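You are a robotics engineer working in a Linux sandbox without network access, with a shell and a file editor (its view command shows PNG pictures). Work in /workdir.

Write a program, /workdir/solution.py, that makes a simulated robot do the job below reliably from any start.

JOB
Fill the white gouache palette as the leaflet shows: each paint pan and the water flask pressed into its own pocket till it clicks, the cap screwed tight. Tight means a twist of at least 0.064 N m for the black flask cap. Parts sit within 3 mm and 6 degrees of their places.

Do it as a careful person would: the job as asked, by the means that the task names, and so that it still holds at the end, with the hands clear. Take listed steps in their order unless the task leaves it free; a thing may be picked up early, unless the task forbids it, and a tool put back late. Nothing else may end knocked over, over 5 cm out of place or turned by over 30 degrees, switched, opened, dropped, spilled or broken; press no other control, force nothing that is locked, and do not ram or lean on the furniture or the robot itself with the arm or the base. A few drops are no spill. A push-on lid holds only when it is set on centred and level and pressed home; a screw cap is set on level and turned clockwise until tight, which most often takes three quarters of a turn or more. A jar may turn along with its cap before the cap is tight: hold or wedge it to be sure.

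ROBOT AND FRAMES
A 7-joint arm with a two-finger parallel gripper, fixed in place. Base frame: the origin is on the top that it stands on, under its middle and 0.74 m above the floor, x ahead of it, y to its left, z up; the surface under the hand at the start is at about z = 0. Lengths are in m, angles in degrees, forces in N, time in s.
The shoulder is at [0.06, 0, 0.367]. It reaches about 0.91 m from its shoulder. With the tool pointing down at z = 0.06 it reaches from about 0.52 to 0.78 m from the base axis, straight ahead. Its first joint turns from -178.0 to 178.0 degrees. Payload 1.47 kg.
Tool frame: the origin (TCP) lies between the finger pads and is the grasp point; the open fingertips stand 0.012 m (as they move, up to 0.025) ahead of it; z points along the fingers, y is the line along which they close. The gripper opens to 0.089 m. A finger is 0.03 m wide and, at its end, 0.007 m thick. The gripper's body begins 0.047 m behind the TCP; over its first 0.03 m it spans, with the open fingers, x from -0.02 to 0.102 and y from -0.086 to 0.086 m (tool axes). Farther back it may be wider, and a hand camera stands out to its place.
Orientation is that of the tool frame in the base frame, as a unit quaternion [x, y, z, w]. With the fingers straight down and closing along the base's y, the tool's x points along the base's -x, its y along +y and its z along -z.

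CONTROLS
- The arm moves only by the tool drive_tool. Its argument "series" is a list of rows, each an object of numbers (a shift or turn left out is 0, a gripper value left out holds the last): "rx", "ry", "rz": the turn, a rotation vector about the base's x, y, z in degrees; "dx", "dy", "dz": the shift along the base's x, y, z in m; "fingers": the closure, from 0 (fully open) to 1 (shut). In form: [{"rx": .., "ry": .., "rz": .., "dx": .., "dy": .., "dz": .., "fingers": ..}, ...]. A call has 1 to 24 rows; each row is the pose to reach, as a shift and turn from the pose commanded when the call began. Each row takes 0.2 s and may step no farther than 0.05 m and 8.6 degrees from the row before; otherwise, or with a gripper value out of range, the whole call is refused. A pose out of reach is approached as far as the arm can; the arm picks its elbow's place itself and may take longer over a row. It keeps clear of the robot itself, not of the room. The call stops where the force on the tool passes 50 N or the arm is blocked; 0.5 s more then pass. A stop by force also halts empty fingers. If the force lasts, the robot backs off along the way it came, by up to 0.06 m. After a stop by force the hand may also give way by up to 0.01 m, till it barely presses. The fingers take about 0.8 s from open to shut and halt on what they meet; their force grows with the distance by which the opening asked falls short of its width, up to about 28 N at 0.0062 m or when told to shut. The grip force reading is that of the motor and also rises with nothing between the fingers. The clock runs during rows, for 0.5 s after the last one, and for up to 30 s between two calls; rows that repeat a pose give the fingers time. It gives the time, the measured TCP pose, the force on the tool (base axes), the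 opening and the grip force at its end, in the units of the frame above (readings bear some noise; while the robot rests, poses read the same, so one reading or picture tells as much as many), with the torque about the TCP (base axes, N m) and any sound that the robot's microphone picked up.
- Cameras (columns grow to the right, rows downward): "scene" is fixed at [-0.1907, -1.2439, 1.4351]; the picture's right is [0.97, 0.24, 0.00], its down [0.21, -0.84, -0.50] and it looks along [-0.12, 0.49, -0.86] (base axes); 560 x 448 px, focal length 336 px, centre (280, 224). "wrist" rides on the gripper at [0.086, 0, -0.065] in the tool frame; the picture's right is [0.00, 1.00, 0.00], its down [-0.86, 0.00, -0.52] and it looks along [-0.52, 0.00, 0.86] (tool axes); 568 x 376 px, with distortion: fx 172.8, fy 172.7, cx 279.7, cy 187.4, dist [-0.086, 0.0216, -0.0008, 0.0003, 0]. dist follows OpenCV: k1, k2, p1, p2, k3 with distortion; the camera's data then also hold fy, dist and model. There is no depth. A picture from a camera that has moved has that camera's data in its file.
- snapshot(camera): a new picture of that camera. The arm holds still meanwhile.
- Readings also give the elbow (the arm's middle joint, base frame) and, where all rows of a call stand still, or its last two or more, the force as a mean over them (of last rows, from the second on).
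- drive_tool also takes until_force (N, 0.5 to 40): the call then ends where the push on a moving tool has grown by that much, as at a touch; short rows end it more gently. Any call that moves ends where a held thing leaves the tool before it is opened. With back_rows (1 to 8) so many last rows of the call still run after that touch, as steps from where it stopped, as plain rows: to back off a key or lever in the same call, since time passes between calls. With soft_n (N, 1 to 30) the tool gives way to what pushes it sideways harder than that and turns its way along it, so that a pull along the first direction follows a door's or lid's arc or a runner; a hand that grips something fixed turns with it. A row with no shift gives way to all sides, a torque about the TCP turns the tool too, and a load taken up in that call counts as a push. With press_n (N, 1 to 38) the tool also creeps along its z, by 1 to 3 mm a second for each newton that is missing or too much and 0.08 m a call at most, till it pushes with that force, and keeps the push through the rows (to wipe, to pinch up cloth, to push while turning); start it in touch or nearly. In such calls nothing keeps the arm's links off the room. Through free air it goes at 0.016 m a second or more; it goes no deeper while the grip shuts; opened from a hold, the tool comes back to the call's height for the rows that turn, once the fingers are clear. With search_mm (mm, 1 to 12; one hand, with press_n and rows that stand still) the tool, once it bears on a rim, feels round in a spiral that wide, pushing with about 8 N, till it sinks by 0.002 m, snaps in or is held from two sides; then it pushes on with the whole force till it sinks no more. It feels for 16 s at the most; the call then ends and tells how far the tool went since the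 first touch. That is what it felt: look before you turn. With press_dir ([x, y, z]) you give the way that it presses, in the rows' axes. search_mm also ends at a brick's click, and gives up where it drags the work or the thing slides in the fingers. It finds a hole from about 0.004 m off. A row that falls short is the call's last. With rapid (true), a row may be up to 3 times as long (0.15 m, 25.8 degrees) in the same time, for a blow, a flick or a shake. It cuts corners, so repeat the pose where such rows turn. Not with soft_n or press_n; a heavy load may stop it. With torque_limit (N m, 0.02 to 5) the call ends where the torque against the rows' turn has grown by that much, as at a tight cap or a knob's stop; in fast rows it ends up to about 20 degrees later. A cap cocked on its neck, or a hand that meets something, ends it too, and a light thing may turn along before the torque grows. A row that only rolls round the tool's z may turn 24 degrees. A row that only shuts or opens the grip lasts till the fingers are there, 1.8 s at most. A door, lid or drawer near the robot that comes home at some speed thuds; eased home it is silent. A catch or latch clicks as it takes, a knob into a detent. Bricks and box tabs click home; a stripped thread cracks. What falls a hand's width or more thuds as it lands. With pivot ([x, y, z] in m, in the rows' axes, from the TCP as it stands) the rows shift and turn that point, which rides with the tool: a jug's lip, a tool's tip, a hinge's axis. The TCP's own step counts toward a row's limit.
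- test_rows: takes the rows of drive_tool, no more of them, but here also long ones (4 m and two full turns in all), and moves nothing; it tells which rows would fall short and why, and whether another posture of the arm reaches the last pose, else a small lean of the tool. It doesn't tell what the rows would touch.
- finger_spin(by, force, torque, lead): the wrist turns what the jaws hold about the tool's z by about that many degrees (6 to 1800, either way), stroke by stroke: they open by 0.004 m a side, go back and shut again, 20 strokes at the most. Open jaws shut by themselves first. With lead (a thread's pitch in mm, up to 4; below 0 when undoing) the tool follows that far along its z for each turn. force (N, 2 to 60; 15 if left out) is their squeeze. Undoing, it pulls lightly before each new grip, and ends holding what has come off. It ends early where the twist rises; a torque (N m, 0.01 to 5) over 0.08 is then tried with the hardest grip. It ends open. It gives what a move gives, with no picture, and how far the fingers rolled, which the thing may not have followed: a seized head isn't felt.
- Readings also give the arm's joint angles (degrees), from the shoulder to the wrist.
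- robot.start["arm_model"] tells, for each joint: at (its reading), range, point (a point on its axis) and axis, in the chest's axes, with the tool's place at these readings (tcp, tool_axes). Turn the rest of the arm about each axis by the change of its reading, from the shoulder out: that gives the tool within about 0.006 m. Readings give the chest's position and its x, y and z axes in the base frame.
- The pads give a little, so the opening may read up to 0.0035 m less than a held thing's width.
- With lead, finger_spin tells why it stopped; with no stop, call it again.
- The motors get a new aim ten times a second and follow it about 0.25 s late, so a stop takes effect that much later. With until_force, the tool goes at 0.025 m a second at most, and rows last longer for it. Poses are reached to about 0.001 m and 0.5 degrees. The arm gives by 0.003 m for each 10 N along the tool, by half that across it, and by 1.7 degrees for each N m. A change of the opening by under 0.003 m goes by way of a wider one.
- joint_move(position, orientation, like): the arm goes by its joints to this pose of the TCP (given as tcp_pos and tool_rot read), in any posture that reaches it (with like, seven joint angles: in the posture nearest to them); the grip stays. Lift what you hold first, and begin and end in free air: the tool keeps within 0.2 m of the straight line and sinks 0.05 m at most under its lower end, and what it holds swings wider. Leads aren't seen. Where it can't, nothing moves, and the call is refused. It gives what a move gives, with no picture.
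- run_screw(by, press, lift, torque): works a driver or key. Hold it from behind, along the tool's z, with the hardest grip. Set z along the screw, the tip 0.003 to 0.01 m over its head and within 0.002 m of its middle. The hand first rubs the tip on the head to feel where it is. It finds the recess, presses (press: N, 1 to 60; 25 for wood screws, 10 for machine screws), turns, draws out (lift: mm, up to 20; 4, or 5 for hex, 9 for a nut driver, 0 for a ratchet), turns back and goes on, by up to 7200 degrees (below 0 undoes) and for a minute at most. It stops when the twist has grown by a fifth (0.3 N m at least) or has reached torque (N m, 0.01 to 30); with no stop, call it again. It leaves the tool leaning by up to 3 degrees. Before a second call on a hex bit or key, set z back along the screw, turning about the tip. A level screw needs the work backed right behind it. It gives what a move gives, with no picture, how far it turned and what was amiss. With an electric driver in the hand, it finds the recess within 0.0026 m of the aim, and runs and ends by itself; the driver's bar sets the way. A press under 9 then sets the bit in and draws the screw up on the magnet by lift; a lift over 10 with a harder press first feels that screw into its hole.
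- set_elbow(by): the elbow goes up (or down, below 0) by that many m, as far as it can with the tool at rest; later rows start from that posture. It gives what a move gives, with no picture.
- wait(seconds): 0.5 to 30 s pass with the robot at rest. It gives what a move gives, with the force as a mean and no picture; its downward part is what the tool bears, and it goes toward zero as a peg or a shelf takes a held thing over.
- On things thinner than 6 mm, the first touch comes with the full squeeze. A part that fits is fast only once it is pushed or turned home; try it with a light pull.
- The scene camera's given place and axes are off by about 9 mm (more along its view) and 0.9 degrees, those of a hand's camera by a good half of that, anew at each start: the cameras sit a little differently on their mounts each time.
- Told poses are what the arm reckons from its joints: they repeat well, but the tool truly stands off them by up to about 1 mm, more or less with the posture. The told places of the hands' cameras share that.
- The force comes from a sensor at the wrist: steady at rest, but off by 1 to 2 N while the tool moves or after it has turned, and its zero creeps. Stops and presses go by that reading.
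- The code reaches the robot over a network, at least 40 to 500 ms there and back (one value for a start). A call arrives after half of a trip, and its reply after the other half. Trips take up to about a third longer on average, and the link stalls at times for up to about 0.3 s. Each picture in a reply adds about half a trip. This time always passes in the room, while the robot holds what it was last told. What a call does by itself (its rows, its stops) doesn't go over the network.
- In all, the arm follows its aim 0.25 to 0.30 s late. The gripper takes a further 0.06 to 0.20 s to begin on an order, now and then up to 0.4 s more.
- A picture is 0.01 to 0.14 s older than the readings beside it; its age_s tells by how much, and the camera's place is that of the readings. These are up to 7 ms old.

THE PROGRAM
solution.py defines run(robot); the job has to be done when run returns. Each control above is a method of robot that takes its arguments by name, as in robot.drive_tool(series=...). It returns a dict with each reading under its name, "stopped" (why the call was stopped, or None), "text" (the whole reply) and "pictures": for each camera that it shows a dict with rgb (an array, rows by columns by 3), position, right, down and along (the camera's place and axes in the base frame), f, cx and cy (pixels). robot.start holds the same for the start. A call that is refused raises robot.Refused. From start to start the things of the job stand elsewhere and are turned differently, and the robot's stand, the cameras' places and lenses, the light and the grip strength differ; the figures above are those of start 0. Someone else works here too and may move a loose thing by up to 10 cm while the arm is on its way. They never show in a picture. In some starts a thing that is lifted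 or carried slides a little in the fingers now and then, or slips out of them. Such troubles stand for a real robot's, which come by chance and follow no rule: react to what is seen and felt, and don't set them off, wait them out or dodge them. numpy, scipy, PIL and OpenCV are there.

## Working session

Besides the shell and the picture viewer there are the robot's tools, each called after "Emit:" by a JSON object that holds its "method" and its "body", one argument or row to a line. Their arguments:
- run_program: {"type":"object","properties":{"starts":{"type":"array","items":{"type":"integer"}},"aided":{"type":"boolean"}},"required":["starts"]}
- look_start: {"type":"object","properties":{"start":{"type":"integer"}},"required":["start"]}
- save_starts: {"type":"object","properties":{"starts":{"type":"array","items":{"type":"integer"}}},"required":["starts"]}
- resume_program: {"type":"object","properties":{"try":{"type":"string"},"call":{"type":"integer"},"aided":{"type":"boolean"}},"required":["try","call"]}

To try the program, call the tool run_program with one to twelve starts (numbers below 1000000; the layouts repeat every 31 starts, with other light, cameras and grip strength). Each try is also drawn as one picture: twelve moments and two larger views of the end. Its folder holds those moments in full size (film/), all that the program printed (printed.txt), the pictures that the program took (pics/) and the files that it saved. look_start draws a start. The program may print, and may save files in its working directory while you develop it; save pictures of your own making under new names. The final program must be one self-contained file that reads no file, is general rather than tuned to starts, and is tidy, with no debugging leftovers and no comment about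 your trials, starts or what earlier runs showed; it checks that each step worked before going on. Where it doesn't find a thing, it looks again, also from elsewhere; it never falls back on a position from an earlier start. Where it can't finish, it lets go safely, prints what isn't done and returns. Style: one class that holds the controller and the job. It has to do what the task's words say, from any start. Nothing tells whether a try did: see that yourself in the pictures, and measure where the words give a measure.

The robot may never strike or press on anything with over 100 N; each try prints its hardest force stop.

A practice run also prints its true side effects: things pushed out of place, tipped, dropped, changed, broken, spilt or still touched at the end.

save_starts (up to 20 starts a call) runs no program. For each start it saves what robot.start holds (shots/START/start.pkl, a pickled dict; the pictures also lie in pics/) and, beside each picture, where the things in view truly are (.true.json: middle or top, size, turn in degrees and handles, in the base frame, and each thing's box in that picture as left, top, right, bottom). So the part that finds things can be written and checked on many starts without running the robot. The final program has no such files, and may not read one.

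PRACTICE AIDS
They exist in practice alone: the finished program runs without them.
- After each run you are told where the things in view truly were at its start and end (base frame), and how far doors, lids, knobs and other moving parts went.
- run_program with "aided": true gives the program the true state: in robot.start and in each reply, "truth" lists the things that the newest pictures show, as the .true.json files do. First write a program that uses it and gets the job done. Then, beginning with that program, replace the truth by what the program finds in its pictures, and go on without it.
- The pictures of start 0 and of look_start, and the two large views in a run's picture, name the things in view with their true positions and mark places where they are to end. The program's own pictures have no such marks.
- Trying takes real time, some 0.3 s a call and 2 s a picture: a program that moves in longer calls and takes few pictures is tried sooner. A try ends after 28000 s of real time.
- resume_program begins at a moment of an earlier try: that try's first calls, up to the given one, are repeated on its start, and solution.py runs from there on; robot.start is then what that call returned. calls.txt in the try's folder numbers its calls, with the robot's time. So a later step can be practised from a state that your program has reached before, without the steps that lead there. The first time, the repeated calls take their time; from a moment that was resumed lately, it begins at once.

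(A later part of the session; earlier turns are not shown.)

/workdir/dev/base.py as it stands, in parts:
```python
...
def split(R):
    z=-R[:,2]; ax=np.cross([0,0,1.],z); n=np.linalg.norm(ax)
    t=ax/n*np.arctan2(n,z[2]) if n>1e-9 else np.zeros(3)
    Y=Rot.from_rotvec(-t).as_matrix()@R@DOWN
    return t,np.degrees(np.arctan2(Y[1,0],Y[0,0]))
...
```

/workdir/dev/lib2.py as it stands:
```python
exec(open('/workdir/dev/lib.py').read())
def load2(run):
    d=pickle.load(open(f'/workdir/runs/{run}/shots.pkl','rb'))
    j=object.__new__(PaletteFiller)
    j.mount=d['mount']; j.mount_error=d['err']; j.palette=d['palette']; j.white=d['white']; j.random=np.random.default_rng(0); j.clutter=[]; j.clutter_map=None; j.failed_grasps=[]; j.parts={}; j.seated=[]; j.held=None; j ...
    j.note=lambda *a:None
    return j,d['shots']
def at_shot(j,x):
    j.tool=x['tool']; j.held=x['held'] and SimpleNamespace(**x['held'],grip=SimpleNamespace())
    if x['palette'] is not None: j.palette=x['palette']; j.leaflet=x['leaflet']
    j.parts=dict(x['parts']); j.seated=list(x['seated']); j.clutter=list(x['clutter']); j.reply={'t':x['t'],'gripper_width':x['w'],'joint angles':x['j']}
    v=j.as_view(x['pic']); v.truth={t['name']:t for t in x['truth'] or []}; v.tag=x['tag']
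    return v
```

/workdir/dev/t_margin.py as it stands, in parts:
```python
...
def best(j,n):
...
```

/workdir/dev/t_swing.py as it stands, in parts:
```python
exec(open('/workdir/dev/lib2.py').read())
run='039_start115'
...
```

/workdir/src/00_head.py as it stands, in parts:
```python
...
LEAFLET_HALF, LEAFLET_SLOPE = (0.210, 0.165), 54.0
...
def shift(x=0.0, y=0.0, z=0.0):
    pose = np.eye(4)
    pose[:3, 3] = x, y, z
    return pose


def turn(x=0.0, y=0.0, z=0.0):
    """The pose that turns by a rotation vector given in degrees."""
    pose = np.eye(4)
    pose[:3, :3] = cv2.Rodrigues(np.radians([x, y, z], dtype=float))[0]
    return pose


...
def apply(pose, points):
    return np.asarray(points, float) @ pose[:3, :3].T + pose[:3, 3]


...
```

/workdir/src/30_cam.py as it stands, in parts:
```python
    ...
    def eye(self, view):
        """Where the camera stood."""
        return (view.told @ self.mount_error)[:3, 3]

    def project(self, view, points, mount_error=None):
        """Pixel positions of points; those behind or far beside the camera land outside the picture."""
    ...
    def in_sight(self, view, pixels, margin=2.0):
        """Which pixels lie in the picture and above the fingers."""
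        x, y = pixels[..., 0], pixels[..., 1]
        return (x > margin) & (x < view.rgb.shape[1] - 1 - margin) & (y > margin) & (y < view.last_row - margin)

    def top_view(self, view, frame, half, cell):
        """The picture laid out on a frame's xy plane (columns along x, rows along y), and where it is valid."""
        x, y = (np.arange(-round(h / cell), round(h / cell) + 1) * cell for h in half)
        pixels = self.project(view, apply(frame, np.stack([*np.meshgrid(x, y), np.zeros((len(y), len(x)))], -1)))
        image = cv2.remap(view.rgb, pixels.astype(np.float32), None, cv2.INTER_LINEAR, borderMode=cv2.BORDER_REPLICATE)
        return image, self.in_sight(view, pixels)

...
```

Emit:
{"method": "run_program", "body": {
  "starts": [115,200,201,202,204,206,207,218,219,226,227,229],
  "aided": true
}}

```text
start 115: the program ran to its end; ended at 727 s after 475 calls; force stops 0; side effects: none; picture: runs/042_start115/film.png
truly, at the start (base frame, m): yellow paint pan middle [0.253, 0.257, 0.014], turned 148.0 degrees; orange paint pan middle [0.215, -0.161, 0.016], turned -122.0 degrees; red paint pan middle [0.416, 0.261, 0.012], turned -120.0 degrees; blue paint pan middle [0.442, -0.018, 0.016], turned -132.0 degrees; green paint pan middle [0.224, -0.408, 0.007], turned -10.0 degrees; brown paint pan middle [0.354, 0.248, 0.016], turned 125.0 degrees; water flask middle [0.469, -0.343, 0.032], turned 18.0 degrees; black flask cap middle [0.176, -0.377, 0.008], turned 149.0 degrees; white gouache palette middle [0.33, -0.06, 0.02], turned -90.0 degrees; gouache set leaflet middle [0.582, -0.056, 0.133], turned -92.0 degrees; gouache work board middle [0.33, -0.06, 0.008], turned -90.0 degrees
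truly, at the end (base frame, m): yellow paint pan middle [0.308, 0.041, 0.026], turned 90.0 degrees; orange paint pan middle [0.308, 0.014, 0.026], turned -90.0 degrees; red paint pan middle [0.307, -0.013, 0.026], turned -90.0 degrees; blue paint pan middle [0.307, -0.04, 0.026], turned -91.0 degrees; green paint pan middle [0.307, -0.067, 0.026], turned 90.0 degrees; brown paint pan middle [0.307, -0.094, 0.026], turned 89.0 degrees; water flask middle [0.329, -0.151, 0.045], turned 89.0 degrees; black flask cap middle [0.329, -0.151, 0.067], turned -163.0 degrees; white gouache palette middle [0.329, -0.059, 0.02], turned -90.0 degrees; gouache work board middle [0.33, -0.06, 0.008], turned -90.0 degrees; gouache set leaflet middle [0.582, -0.056, 0.133], turned -92.0 degrees
[282] green searching for green
[288] green searching for green
[428] brown SETBACK it is no longer there
[463] flask searching for flask
[572] flask SETBACK? leaflet in doubt
[703] cap   spin [-0.5  0.1  0.2] 712.0 the twist at the wrist rose to the torque asked for
The palette is filled and the cap is tight.
catches 7 {'pop', 'snap'} cpu 62 shots 98

start 200: the program ran to its end; ended at 559 s after 369 calls; force stops 0; side effects: none; picture: runs/042_start200/film.png
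truly, at the start (base frame, m): orange paint pan middle [0.534, 0.473, 0.01], turned 121.0 degrees; green paint pan middle [0.73, 0.232, 0.016], turned -167.0 degrees; brown paint pan middle [0.417, 0.188, 0.007], turned -69.0 degrees; water flask middle [0.511, 0.164, 0.02], turned -80.0 degrees; black flask cap middle [0.65, 0.443, 0.017], turned 10.0 degrees; white gouache palette middle [0.56, 0.33, 0.02], turned 0.0 degrees; gouache work board middle [0.56, 0.33, 0.008], turned 0.0 degrees
truly, at the end (base frame, m): yellow paint pan middle [0.46, 0.309, 0.026], turned -180.0 degrees; orange paint pan middle [0.487, 0.309, 0.026], turned 180.0 degrees; red paint pan middle [0.514, 0.309, 0.026], turned 180.0 degrees; blue paint pan middle [0.541, 0.308, 0.026], turned 0.0 degrees; green paint pan middle [0.568, 0.308, 0.026], turned 180.0 degrees; brown paint pan middle [0.595, 0.308, 0.026], turned 0.0 degrees; water flask middle [0.652, 0.33, 0.045], turned 180.0 degrees; black flask cap middle [0.652, 0.33, 0.067], turned -67.0 degrees; white gouache palette middle [0.56, 0.33, 0.02], turned 0.0 degrees; gouache work board middle [0.56, 0.33, 0.008], turned 0.0 degrees; gouache set leaflet middle [0.513, 0.596, 0.133], turned 1.0 degrees
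[367] cap searching for cap
[536] cap   spin [-0.9  1.7  3.2] 721.0 the twist at the wrist rose to the torque asked for
The palette is filled and the cap is tight.
catches 7 {'snap', 'pop'} cpu 51 shots 78

start 201: the program ran to its end; ended at 478 s after 291 calls; force stops 0; side effects: none; picture: runs/042_start201/film.png
truly, at the start (base frame, m): yellow paint pan middle [0.494, 0.198, 0.007], turned 77.0 degrees; orange paint pan middle [0.707, -0.287, 0.016], turned 32.0 degrees; red paint pan middle [0.62, -0.008, 0.016], turned 36.0 degrees; blue paint pan middle [0.296, -0.158, 0.007], turned -32.0 degrees; green paint pan middle [0.558, -0.217, 0.016], turned 86.0 degrees; brown paint pan middle [0.331, 0.057, 0.014], turned -106.0 degrees; water flask middle [0.744, -0.403, 0.035], turned 125.0 degrees; black flask cap middle [0.578, -0.399, 0.008], turned -13.0 degrees; teal t-shirt middle [0.335, 0.34, 0.036], its own corners (two of the hem, then the upper outer ends) [[0.316, 0.347, 0.025], [0.327, 0.329, 0.005], [0.391, 0.37, 0.005], [0.278, 0.25, 0.012]], the middle of its top edge [0.376, 0.294, 0.005], 19% lying open; sample basket middle [0.332, 0.332, 0.03], turned -45.0 degrees
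truly, at the end (base frame, m): yellow paint pan middle [0.507, -0.072, 0.026], turned 135.0 degrees; orange paint pan middle [0.526, -0.091, 0.026], turned 135.0 degrees; red paint pan middle [0.546, -0.11, 0.026], turned 135.0 degrees; blue paint pan middle [0.565, -0.129, 0.026], turned -45.0 degrees; green paint pan middle [0.584, -0.148, 0.026], turned 135.0 degrees; brown paint pan middle [0.603, -0.167, 0.026], turned 135.0 degrees; water flask middle [0.659, -0.192, 0.045], turned 136.0 degrees; black flask cap middle [0.659, -0.192, 0.067], turned 6.0 degrees; white gouache palette middle [0.594, -0.127, 0.02], turned -45.0 degrees; gouache work board middle [0.594, -0.127, 0.008], turned -45.0 degrees; gouache set leaflet middle [0.832, -0.01, 0.133], turned -42.0 degrees
[451] cap   spin [-1.2 -0.6  0. ] 708.0 the twist at the wrist rose to the torque asked for
The palette is filled and the cap is tight.
catches 7 {'snap', 'pop'} cpu 35 shots 62

start 202: the program ran to its end; ended at 517 s after 297 calls; force stops 0; side effects: none; picture: runs/042_start202/film.png
truly, at the start (base frame, m): yellow paint pan middle [0.566, 0.384, 0.016], turned -21.0 degrees; orange paint pan middle [0.456, 0.058, 0.007], turned -51.0 degrees; red paint pan middle [0.174, 0.249, 0.016], turned 29.0 degrees; blue paint pan middle [0.064, 0.259, 0.007], turned 166.0 degrees; green paint pan middle [0.762, 0.151, 0.007], turned -176.0 degrees; brown paint pan middle [0.103, 0.362, 0.016], turned 66.0 degrees; water flask middle [0.375, 0.156, 0.035], turned 43.0 degrees; black flask cap middle [0.726, 0.232, 0.014], turned 60.0 degrees; gouache set leaflet middle [0.499, 0.543, 0.133], turned -2.0 degrees; white gouache palette middle [0.41, 0.28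, 0.02], turned 0.0 degrees; gouache work board middle [0.41, 0.28, 0.008], turned 0.0 degrees; teal t-shirt middle [-0.104, 0.428, 0.036], its own corners (two of the hem, then the upper outer ends) [[-0.122, 0.419, 0.025], [-0.101, 0.413, 0.005], [-0.085, 0.488, 0.005], [-0.08, 0.323, 0.012]], the middle of its top edge [-0.042, 0.424, 0.005], 19% lying open
truly, at the end (base frame, m): yellow paint pan middle [0.31, 0.258, 0.026], turned 0.0 degrees; orange paint pan middle [0.337, 0.258, 0.026], turned 0.0 degrees; red paint pan middle [0.364, 0.258, 0.026], turned 0.0 degrees; blue paint pan middle [0.391, 0.258, 0.026], turned 0.0 degrees; green paint pan middle [0.418, 0.258, 0.026], turned -180.0 degrees; brown paint pan middle [0.445, 0.258, 0.026], turned 0.0 degrees; water flask middle [0.502, 0.28, 0.045], turned 0.0 degrees; black flask cap middle [0.502, 0.28, 0.067], turned 134.0 degrees; white gouache palette middle [0.41, 0.28, 0.02], turned 0.0 degrees; gouache work board middle [0.41, 0.28, 0.008], turned 0.0 degrees; gouache set leaflet middle [0.499, 0.543, 0.133], turned -2.0 degrees
[489] cap   spin [-1.4 -0.3  2. ] 720.0 the twist at the wrist rose to the torque asked for
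The palette is filled and the cap is tight.
catches 7 {'snap', 'pop'} cpu 39 shots 64

start 204: the program ran to its end; ended at 396 s after 259 calls; force stops 0; side effects: none; picture: runs/042_start204/film.png
truly, at the start (base frame, m): yellow paint pan middle [0.576, -0.309, 0.016], turned -94.0 degrees; orange paint pan middle [0.378, -0.239, 0.016], turned 115.0 degrees; red paint pan middle [0.596, -0.197, 0.013], turned -165.0 degrees; blue paint pan middle [0.624, -0.444, 0.016], turned 8.0 degrees; green paint pan middle [0.111, -0.433, 0.016], turned 35.0 degrees; brown paint pan middle [0.589, -0.372, 0.016], turned 5.0 degrees; water flask middle [0.434, -0.432, 0.035], turned -131.0 degrees; black flask cap middle [0.085, -0.225, 0.017], turned -87.0 degrees; gouache set leaflet middle [0.37, -0.583, 0.133], turned 177.0 degrees; white gouache palette middle [0.34, -0.33, 0.02], turned 180.0 degrees; gouache work board middle [0.34, -0.33, 0.008], turned 180.0 degrees
truly, at the end (base frame, m): yellow paint pan middle [0.439, -0.307, 0.026], turned -180.0 degrees; orange paint pan middle [0.412, -0.307, 0.026], turned 0.0 degrees; red paint pan middle [0.385, -0.307, 0.026], turned 180.0 degrees; blue paint pan middle [0.358, -0.307, 0.026], turned 180.0 degrees; green paint pan middle [0.331, -0.307, 0.026], turned 0.0 degrees; brown paint pan middle [0.304, -0.307, 0.026], turned 0.0 degrees; water flask middle [0.247, -0.329, 0.045], turned -180.0 degrees; black flask cap middle [0.247, -0.329, 0.067], turned -69.0 degrees; white gouache palette middle [0.339, -0.329, 0.02], turned 180.0 degrees; gouache work board middle [0.339, -0.329, 0.008], turned 180.0 degrees; gouache set leaflet middle [0.37, -0.583, 0.133], turned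 177.0 degrees
[373] cap   spin [ 0.4  0.2 -2.9] 712.0 the twist at the wrist rose to the torque asked for
The palette is filled and the cap is tight.
catches 7 {'pop', 'snap'} cpu 28 shots 55

start 206: the program ran to its end; ended at 462 s after 272 calls; force stops 0; side effects: none; picture: runs/042_start206/film.png
truly, at the start (base frame, m): yellow paint pan middle [0.445, 0.279, 0.016], turned -142.0 degrees; orange paint pan middle [0.181, 0.23, 0.007], turned -77.0 degrees; red paint pan middle [0.37, 0.573, 0.016], turned -38.0 degrees; blue paint pan middle [0.45, 0.337, 0.016], turned -117.0 degrees; green paint pan middle [0.442, 0.076, 0.016], turned -166.0 degrees; brown paint pan middle [0.241, 0.342, 0.016], turned -97.0 degrees; water flask middle [0.356, 0.137, 0.035], turned -112.0 degrees; gouache set leaflet middle [0.6, 0.325, 0.133], turned -90.0 degrees; white gouache palette middle [0.33, 0.34, 0.02], turned -90.0 degrees; gouache work board middle [0.33, 0.34, 0.008], turned -90.0 degrees
truly, at the end (base frame, m): yellow paint pan middle [0.307, 0.439, 0.026], turned -90.0 degrees; orange paint pan middle [0.307, 0.412, 0.026], turned -90.0 degrees; red paint pan middle [0.307, 0.385, 0.026], turned -90.0 degrees; blue paint pan middle [0.307, 0.358, 0.026], turned -91.0 degrees; green paint pan middle [0.307, 0.331, 0.026], turned -90.0 degrees; brown paint pan middle [0.307, 0.304, 0.026], turned -90.0 degrees; water flask middle [0.329, 0.247, 0.045], turned -90.0 degrees; black flask cap middle [0.329, 0.247, 0.067], turned -21.0 degrees; white gouache palette middle [0.329, 0.339, 0.02], turned -90.0 degrees; gouache work board middle [0.33, 0.34, 0.008], turned -90.0 degrees; gouache set leaflet middle [0.6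, 0.325, 0.133], turned -90.0 degrees
[435] cap   spin [-0.2 -0.2 -0.2] 707.0 the twist at the wrist rose to the torque asked for
The palette is filled and the cap is tight.
catches 7 {'pop', 'snap'} cpu 29 shots 59

start 207: the program ran to its end; ended at 407 s after 281 calls; force stops 0; side effects: none; picture: runs/042_start207/film.png
truly, at the start (base frame, m): yellow paint pan middle [0.4, -0.057, 0.016], turned -147.0 degrees; orange paint pan middle [0.713, -0.081, 0.016], turned -96.0 degrees; red paint pan middle [0.622, 0.019, 0.016], turned 83.0 degrees; blue paint pan middle [0.422, 0.161, 0.016], turned -47.0 degrees; green paint pan middle [0.678, -0.224, 0.016], turned -60.0 degrees; brown paint pan middle [0.52, 0.116, 0.016], turned -128.0 degrees; water flask middle [0.804, -0.248, 0.035], turned 75.0 degrees; black flask cap middle [0.642, -0.419, 0.008], turned 29.0 degrees; teal t-shirt middle [0.3, 0.376, 0.036], its own corners (two of the hem, then the upper outer ends) [[0.281, 0.383, 0.025], [0.291, 0.364, 0.005], [0.356, 0.405, 0.005], [0.242, 0.285, 0.012]], the middle of its top edge [0.341, 0.329, 0.005], 19% lying open; sample basket middle [0.297, 0.368, 0.03], turned -45.0 degrees
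truly, at the end (base frame, m): yellow paint pan middle [0.472, -0.037, 0.026], turned 135.0 degrees; orange paint pan middle [0.491, -0.056, 0.026], turned -45.0 degrees; red paint pan middle [0.51, -0.075, 0.026], turned 135.0 degrees; blue paint pan middle [0.529, -0.094, 0.026], turned -45.0 degrees; green paint pan middle [0.548, -0.113, 0.026], turned -45.0 degrees; brown paint pan middle [0.567, -0.132, 0.026], turned -45.0 degrees; water flask middle [0.623, -0.157, 0.045], turned -45.0 degrees; black flask cap middle [0.623, -0.157, 0.067], turned 49.0 degrees; white gouache palette middle [0.558, -0.092, 0.02], turned -45.0 degrees; gouache work board middle [0.559, -0.092, 0.008], turned -45.0 degrees; gouache set leaflet middle [0.792, 0.048, 0.133], turned -44.0 degrees
[384] cap   spin [-0.   1.1  2.3] 709.0 the twist at the wrist rose to the torque asked for
The palette is filled and the cap is tight.
catches 7 {'snap', 'pop'} cpu 33 shots 60

start 218: the program ran to its end; ended at 472 s after 317 calls; force stops 0; side effects: none; picture: runs/042_start218/film.png
truly, at the start (base frame, m): orange paint pan middle [0.625, 0.256, 0.007], turned -53.0 degrees; green paint pan middle [0.619, 0.394, 0.007], turned 115.0 degrees; water flask middle [0.534, 0.279, 0.035], turned 151.0 degrees; black flask cap middle [0.33, 0.465, 0.013], turned -87.0 degrees; white gouache palette middle [0.26, 0.33, 0.02], turned 0.0 degrees; gouache work board middle [0.26, 0.33, 0.008], turned 0.0 degrees
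truly, at the end (base frame, m): yellow paint pan middle [0.159, 0.308, 0.026], turned 180.0 degrees; orange paint pan middle [0.186, 0.308, 0.026], turned 0.0 degrees; red paint pan middle [0.213, 0.308, 0.026], turned 180.0 degrees; blue paint pan middle [0.24, 0.308, 0.026], turned 0.0 degrees; green paint pan middle [0.267, 0.308, 0.026], turned 180.0 degrees; brown paint pan middle [0.294, 0.308, 0.026], turned -180.0 degrees; water flask middle [0.352, 0.33, 0.045], turned 180.0 degrees; black flask cap middle [0.352, 0.33, 0.067], turned -99.0 degrees; white gouache palette middle [0.26, 0.33, 0.02], turned 0.0 degrees; gouache work board middle [0.26, 0.33, 0.008], turned 0.0 degrees; gouache set leaflet middle [0.26, 0.592, 0.133], turned 0.0 degrees
[450] cap   spin [-0.1 -1.   0.6] 710.0 the twist at the wrist rose to the torque asked for
The palette is filled and the cap is tight.
catches 7 {'pop', 'snap'} cpu 40 shots 64

start 219: the program ran to its end; ended at 511 s after 325 calls; force stops 0; side effects: none; picture: runs/042_start219/film.png
truly, at the start (base frame, m): yellow paint pan middle [0.424, -0.095, 0.016], turned -11.0 degrees; orange paint pan middle [0.81, -0.266, 0.007], turned -22.0 degrees; red paint pan middle [0.262, 0.182, 0.007], turned 34.0 degrees; blue paint pan middle [0.338, 0.14, 0.016], turned -57.0 degrees; green paint pan middle [0.713, -0.081, 0.016], turned 111.0 degrees; brown paint pan middle [0.585, 0.012, 0.016], turned 170.0 degrees; water flask middle [0.661, -0.377, 0.031], turned 111.0 degrees; black flask cap middle [0.711, -0.218, 0.017], turned -36.0 degrees; white gouache palette middle [0.523, -0.057, 0.02], turned -45.0 degrees; gouache work board middle [0.523, -0.057, 0.008], turned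 -45.0 degrees
truly, at the end (base frame, m): yellow paint pan middle [0.436, -0.002, 0.026], turned -44.0 degrees; orange paint pan middle [0.455, -0.021, 0.026], turned -45.0 degrees; red paint pan middle [0.474, -0.04, 0.026], turned -45.0 degrees; blue paint pan middle [0.494, -0.059, 0.026], turned -44.0 degrees; green paint pan middle [0.513, -0.078, 0.026], turned 135.0 degrees; brown paint pan middle [0.532, -0.097, 0.026], turned 135.0 degrees; water flask middle [0.588, -0.122, 0.045], turned 135.0 degrees; black flask cap middle [0.588, -0.122, 0.067], turned -21.0 degrees; white gouache palette middle [0.523, -0.057, 0.02], turned -45.0 degrees; gouache work board middle [0.523, -0.057, 0.008], turned -45.0 degrees; gouache set leaflet middle [0.668, 0.158, 0.133], turned -45.0 degrees
[486] cap   spin [-0.4  1.5  1.4] 720.0 the twist at the wrist rose to the torque asked for
The palette is filled and the cap is tight.
catches 7 {'snap', 'pop'} cpu 43 shots 65

start 226: the program ran to its end; ended at 509 s after 323 calls; force stops 0; side effects: none; picture: runs/042_start226/film.png
truly, at the start (base frame, m): yellow paint pan middle [0.298, 0.088, 0.016], turned -65.0 degrees; orange paint pan middle [0.761, -0.11, 0.014], turned -37.0 degrees; red paint pan middle [0.361, -0.104, 0.007], turned -116.0 degrees; blue paint pan middle [0.314, -0.03, 0.015], turned 126.0 degrees; green paint pan middle [0.668, -0.05, 0.016], turned -88.0 degrees; brown paint pan middle [0.458, 0.176, 0.016], turned 141.0 degrees; water flask middle [0.636, -0.328, 0.035], turned -84.0 degrees; black flask cap middle [0.718, -0.354, 0.008], turned -96.0 degrees; white gouache palette middle [0.523, -0.057, 0.02], turned -45.0 degrees; gouache set leaflet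 middle [0.679, 0.144, 0.133], turned -45.0 degrees; gouache work board middle [0.523, -0.057, 0.008], turned -45.0 degrees
truly, at the end (base frame, m): yellow paint pan middle [0.437, -0.002, 0.026], turned -45.0 degrees; orange paint pan middle [0.456, -0.021, 0.026], turned -45.0 degrees; red paint pan middle [0.475, -0.04, 0.026], turned -45.0 degrees; blue paint pan middle [0.494, -0.059, 0.026], turned 135.0 degrees; green paint pan middle [0.513, -0.078, 0.026], turned -45.0 degrees; brown paint pan middle [0.532, -0.097, 0.026], turned 135.0 degrees; water flask middle [0.588, -0.122, 0.045], turned -45.0 degrees; black flask cap middle [0.588, -0.122, 0.067], turned -150.0 degrees; white gouache palette middle [0.523, -0.057, 0.02], turned -45.0 degrees; gouache work board middle [0.523, -0.057, 0.008], turned -45.0 degrees; gouache set leaflet middle [0.679, 0.144, 0.133], turned -45.0 degrees
[484] cap   spin [0.3 0.3 0.7] 709.0 the twist at the wrist rose to the torque asked for
The palette is filled and the cap is tight.
catches 7 {'pop', 'snap'} cpu 43 shots 68

start 227: the program ran to its end; ended at 508 s after 327 calls; force stops 0; side effects: none; picture: runs/042_start227/film.png
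truly, at the start (base frame, m): yellow paint pan middle [0.76, 0.107, 0.014], turned -165.0 degrees; orange paint pan middle [0.448, -0.157, 0.016], turned -32.0 degrees; red paint pan middle [0.613, 0.252, 0.016], turned 147.0 degrees; blue paint pan middle [0.54, 0.179, 0.016], turned 112.0 degrees; green paint pan middle [0.444, 0.195, 0.007], turned 100.0 degrees; brown paint pan middle [0.65, 0.186, 0.016], turned 110.0 degrees; water flask middle [0.268, -0.309, 0.015], turned 116.0 degrees; black flask cap middle [0.396, -0.28, 0.008], turned 102.0 degrees; white gouache palette middle [0.474, 0.007, 0.02], turned -135.0 degrees; gouache work board middle [0.474, 0.007, 0.008], turned -135.0 degrees; gouache set leaflet middle [0.659, -0.178, 0.133], turned -135.0 degrees
truly, at the end (base frame, m): yellow paint pan middle [0.529, 0.093, 0.026], turned -135.0 degrees; orange paint pan middle [0.509, 0.074, 0.026], turned 45.0 degrees; red paint pan middle [0.49, 0.055, 0.026], turned 46.0 degrees; blue paint pan middle [0.471, 0.036, 0.026], turned 45.0 degrees; green paint pan middle [0.452, 0.017, 0.026], turned 45.0 degrees; brown paint pan middle [0.433, -0.003, 0.026], turned 45.0 degrees; water flask middle [0.408, -0.058, 0.045], turned -135.0 degrees; black flask cap middle [0.408, -0.058, 0.067], turned 103.0 degrees; white gouache palette middle [0.473, 0.007, 0.02], turned -135.0 degrees; gouache work board middle [0.474, 0.007, 0.008], turned -135.0 degrees; gouache set leaflet middle [0.659, -0.178, 0.133], turned -135.0 degrees
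[486] cap   spin [-0.2  1.3  2.2] 716.0 the twist at the wrist rose to the torque asked for
The palette is filled and the cap is tight.
catches 7 {'snap', 'pop'} cpu 45 shots 66

start 229: the program ran to its end; ended at 503 s after 293 calls; force stops 0; side effects: none; picture: runs/042_start229/film.png
truly, at the start (base frame, m): yellow paint pan middle [0.256, 0.488, 0.016], turned -7.0 degrees; orange paint pan middle [0.465, 0.123, 0.011], turned -6.0 degrees; red paint pan middle [0.359, 0.529, 0.016], turned 50.0 degrees; green paint pan middle [0.444, 0.046, 0.016], turned -28.0 degrees; brown paint pan middle [0.441, 0.485, 0.016], turned -109.0 degrees; water flask middle [0.352, -0.063, 0.035], turned 40.0 degrees; gouache set leaflet middle [0.592, 0.24, 0.133], turned -90.0 degrees; white gouache palette middle [0.33, 0.24, 0.02], turned -90.0 degrees; gouache work board middle [0.33, 0.24, 0.008], turned -90.0 degrees
truly, at the end (base frame, m): yellow paint pan middle [0.308, 0.341, 0.026], turned -90.0 degrees; orange paint pan middle [0.308, 0.314, 0.026], turned -90.0 degrees; red paint pan middle [0.308, 0.287, 0.026], turned -90.0 degrees; blue paint pan middle [0.308, 0.26, 0.026], turned -90.0 degrees; green paint pan middle [0.308, 0.233, 0.026], turned -90.0 degrees; brown paint pan middle [0.308, 0.206, 0.026], turned -90.0 degrees; water flask middle [0.33, 0.148, 0.045], turned 90.0 degrees; black flask cap middle [0.33, 0.148, 0.067], turned -163.0 degrees; white gouache palette middle [0.33, 0.24, 0.02], turned -90.0 degrees; gouache work board middle [0.33, 0.24, 0.008], turned -90.0 degrees; gouache set leaflet middle [0.592, 0.24, 0.133], turned -90.0 degrees
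[477] cap   spin [-1.4 -0.6  0.2] 710.0 the twist at the wrist rose to the torque asked for
The palette is filled and the cap is tight.
catches 7 {'snap', 'pop'} cpu 36 shots 59
```

```bash
cd /workdir; cat > dev/t_leafimg.py <<'EOF'
exec(open('/workdir/dev/lib2.py').read())
import os
runs={}
for r in sorted(glob.glob('runs/0[34]*_start*')):
    if os.path.exists(r+'/shots.pkl') and os.path.getsize(r+'/shots.pkl')>2e7: runs[int(r.split('start')[1])%31]=r
ims=[]
for k in sorted(runs):
    j,S=load2(runs[k][5:]); best=(-1,None); L=S[-1]['leaflet']@turn(x=LEAFLET_SLOPE)@shift(y=LEAFLET_HALF[1])
    for x in S:
        v=at_shot(j,x); c=apply(L,[[0.19,0.15,0],[-0.19,0.15,0],[-0.19,-0.15,0],[0.19,-0.15,0]]); p=j.project(v,c)
        if j.in_sight(v,p).all() and (j.eye(v)-L[:3,3])@L[:3,2]>0:
            a=cv2.contourArea(p.astype(np.float32))
            if a>best[0]: best=(a,v)
    if best[1] is None: print('none',k); continue
    im=j.top_view(best[1],L,(0.21,0.165),0.0018)[0][::-1].clip(0,255).astype(np.uint8).copy()
    cv2.putText(im,str(k),(2,12),0,0.45,(255,0,0),1); ims.append(im)
while len(ims)%6: ims.append(ims[0]*0)
cv2.imwrite('v.png',np.vstack([np.hstack(ims[i:i+6]) for i in range(0,len(ims),6)])[...,::-1])
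EOF
python dev/t_leafimg.py; ls runs/042_start229 runs/042_start229/film; df -h /workdir | tail -1
```

```text
none 0
none 1
none 2
none 3
none 4
none 5
none 6
none 7
none 8
none 9
none 10
none 11
none 12
none 13
none 14
none 15
none 16
none 17
none 18
none 19
none 20
none 21
none 22
none 23
none 24
none 25
none 26
none 27
none 28
none 29
none 30
runs/042_start229:
calls.txt
film
film.png
log.txt
pics
printed.txt
shots.pkl
solution.py

runs/042_start229/film:
00_0s.png
01_24s.png
02_51s.png
03_73s.png
04_102s.png
05_128s.png
06_161s.png
07_203s.png
08_251s.png
09_311s.png
10_390s.png
11_503s.png
/dev/vda        252G  6.9G   75G   9% /Traceback (most recent call last):
  File "/workdir/dev/t_leafimg.py", line 18, in <module>
    cv2.imwrite('v.png',np.vstack([np.hstack(ims[i:i+6]) for i in range(0,len(ims),6)])[...,::-1])
                        ~~~~~~~~~^^^^^^^^^^^^^^^^^^^^^^^^^^^^^^^^^^^^^^^^^^^^^^^^^^^^^^
    return _nx.concatenate(arrs, 0, dtype=dtype, casting=casting)
           ~~~~~~~~~~~~~~~^^^^^^^^^^^^^^^^^^^^^^^^^^^^^^^^^^^^^^^
ValueError: need at least one array to concatenate
```

View /workdir/v.png

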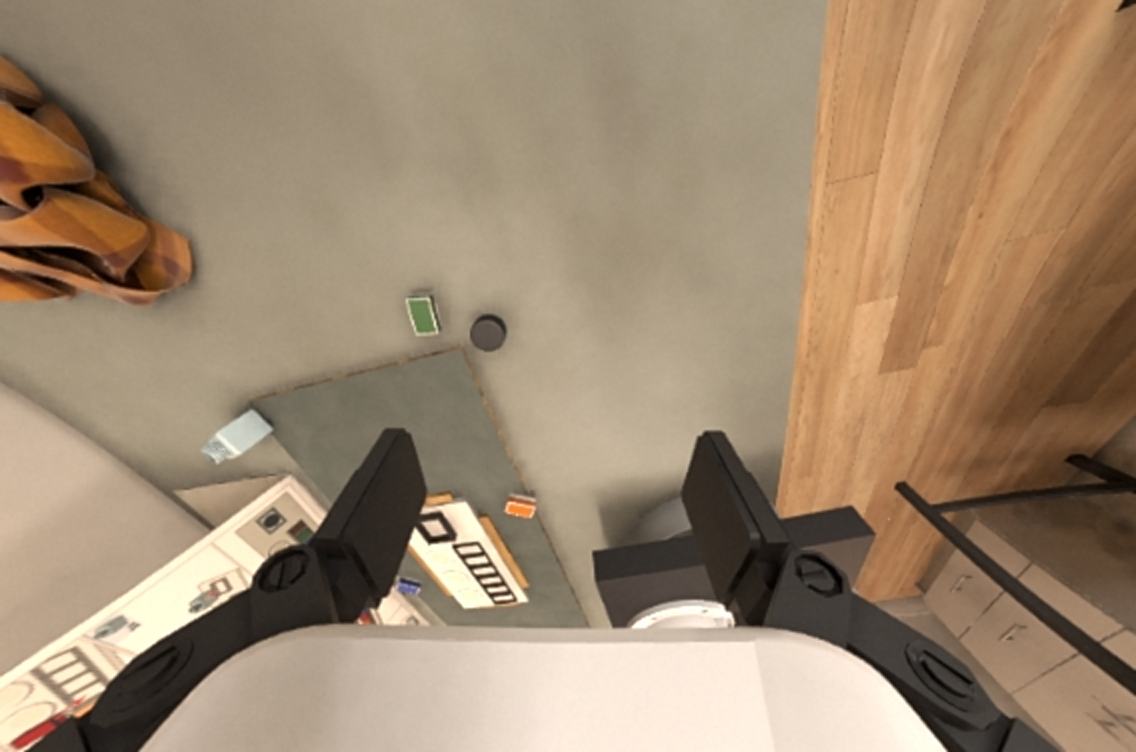

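View /workdir/runs/042_start229/film.png

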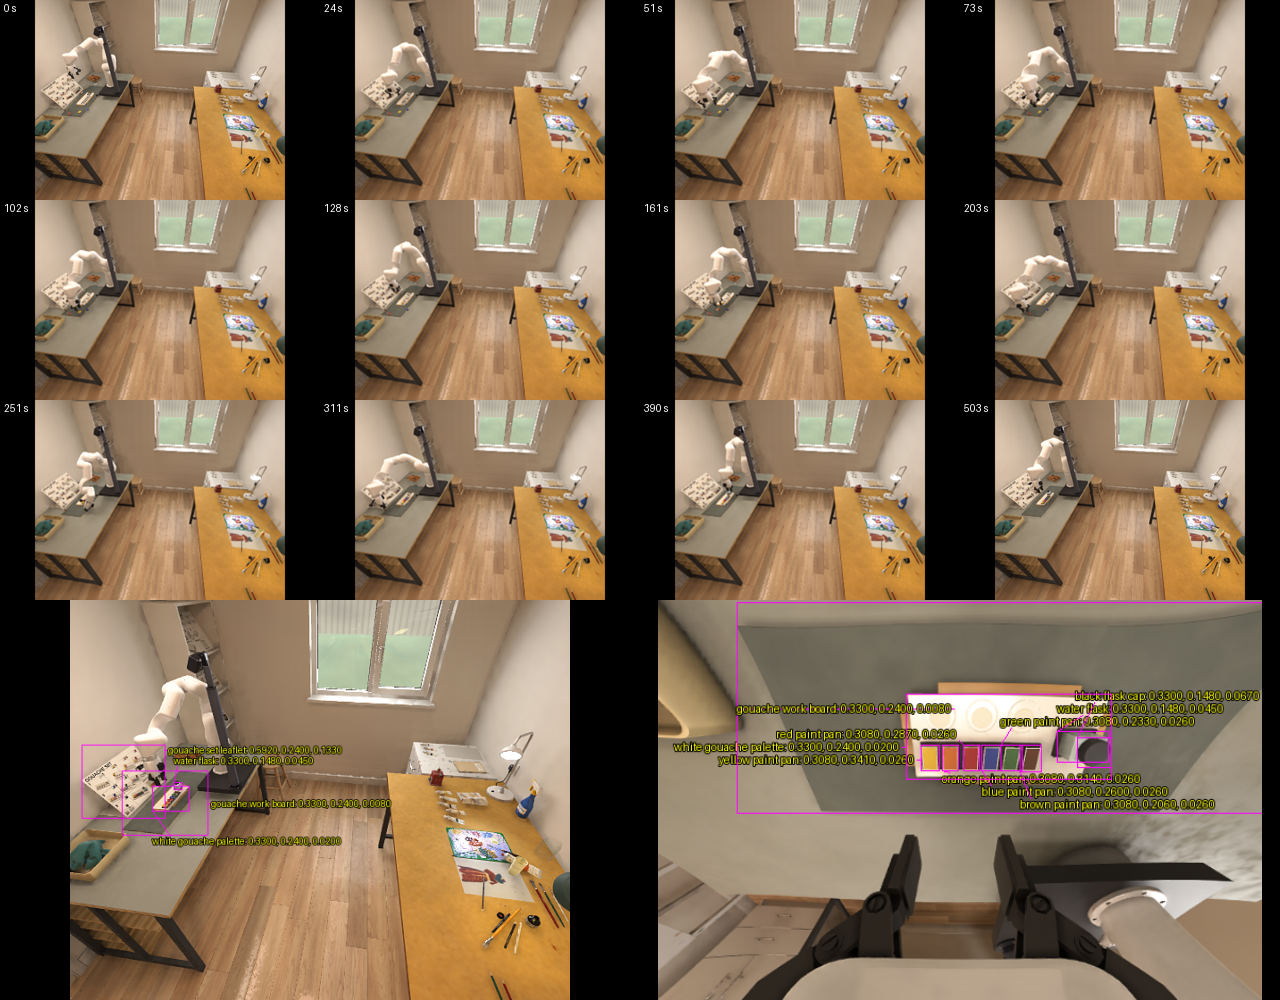

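```bash
cd /workdir; cat > dev/t_leafimg.py <<'EOF'
exec(open('/workdir/dev/lib2.py').read())
import os
runs={}
for r in sorted(glob.glob('runs/0[34]*_start*')):
    if os.path.exists(r+'/shots.pkl') and os.path.getsize(r+'/shots.pkl')>2e7: runs[int(r.split('start')[1])%31]=r
ims=[]
for k in sorted(runs):
    j,S=load2(runs[k][5:]); L=S[-1]['leaflet']@turn(x=LEAFLET_SLOPE)@shift(y=LEAFLET_HALF[1]); best=(-1,None)
    for x in S:
        v=at_shot(j,x); v.last_row=330
        if x['held'] or (j.eye(v)-L[:3,3])@L[:3,2]<0.08: continue
        c=apply(L,[[a,b,0] for a in np.linspace(-.19,.19,6) for b in np.linspace(-.15,.05,4)]); p=j.project(v,c)
        fingers=(p[:,1]>200)&(np.abs(p[:,0]-280)<60+(p[:,1]-200)*1.3)
        ok=j.in_sight(v,p)&~fingers
        a=ok.mean()**2*min(cv2.contourArea(cv2.convexHull(p[ok].astype(np.float32))),3e4) if ok.sum()>3 else 0
        if a>best[0]: best=(a,v)
    im=j.top_view(best[1],L,(0.21,0.165),0.0018)[0][::-1].clip(0,255).astype(np.uint8).copy()
    cv2.putText(im,str(k),(2,12),0,0.45,(255,0,0),1); ims.append(im)
while len(ims)%6: ims.append(ims[0]*0)
cv2.imwrite('v.png',np.vstack([np.hstack(ims[i:i+6]) for i in range(0,len(ims),6)])[...,::-1])
EOF
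python dev/t_leafimg.py
```

```text
(no output)
```

View /workdir/v.png

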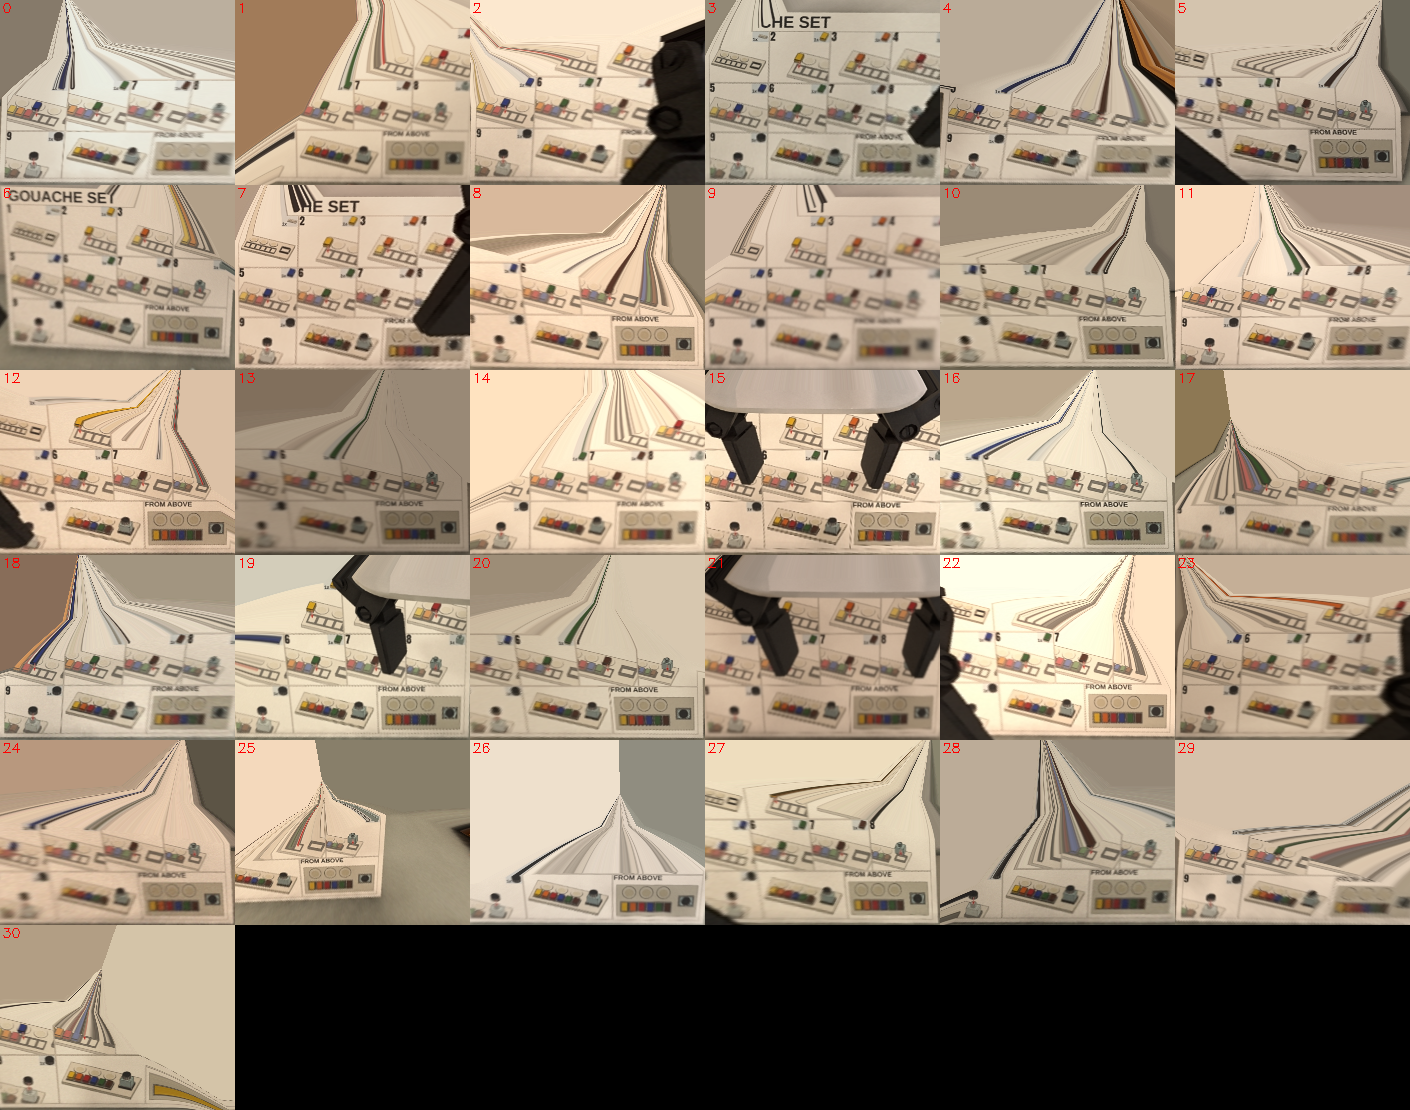

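```bash
cd /workdir; python dev/final.py; ls runs | sed 's/.*start//' | sort -n | uniq | tr '\n' ' '
```

```text
used once: ['__init__']
1601 lines
0 1 2 9 10 12 13 14 15 16 18 22 23 24 33 34 35 36 37 38 39 40 42 43 44 46 48 49 50 51 52 53 54 56 57 58 59 60 61 62 63 64 71 72 74 75 76 77 78 80 82 83 84 85 86 94 109 110 112 115 116 117 119 120 123 127 131 200 201 202 204 206 207 218 219 226 227 229 
```

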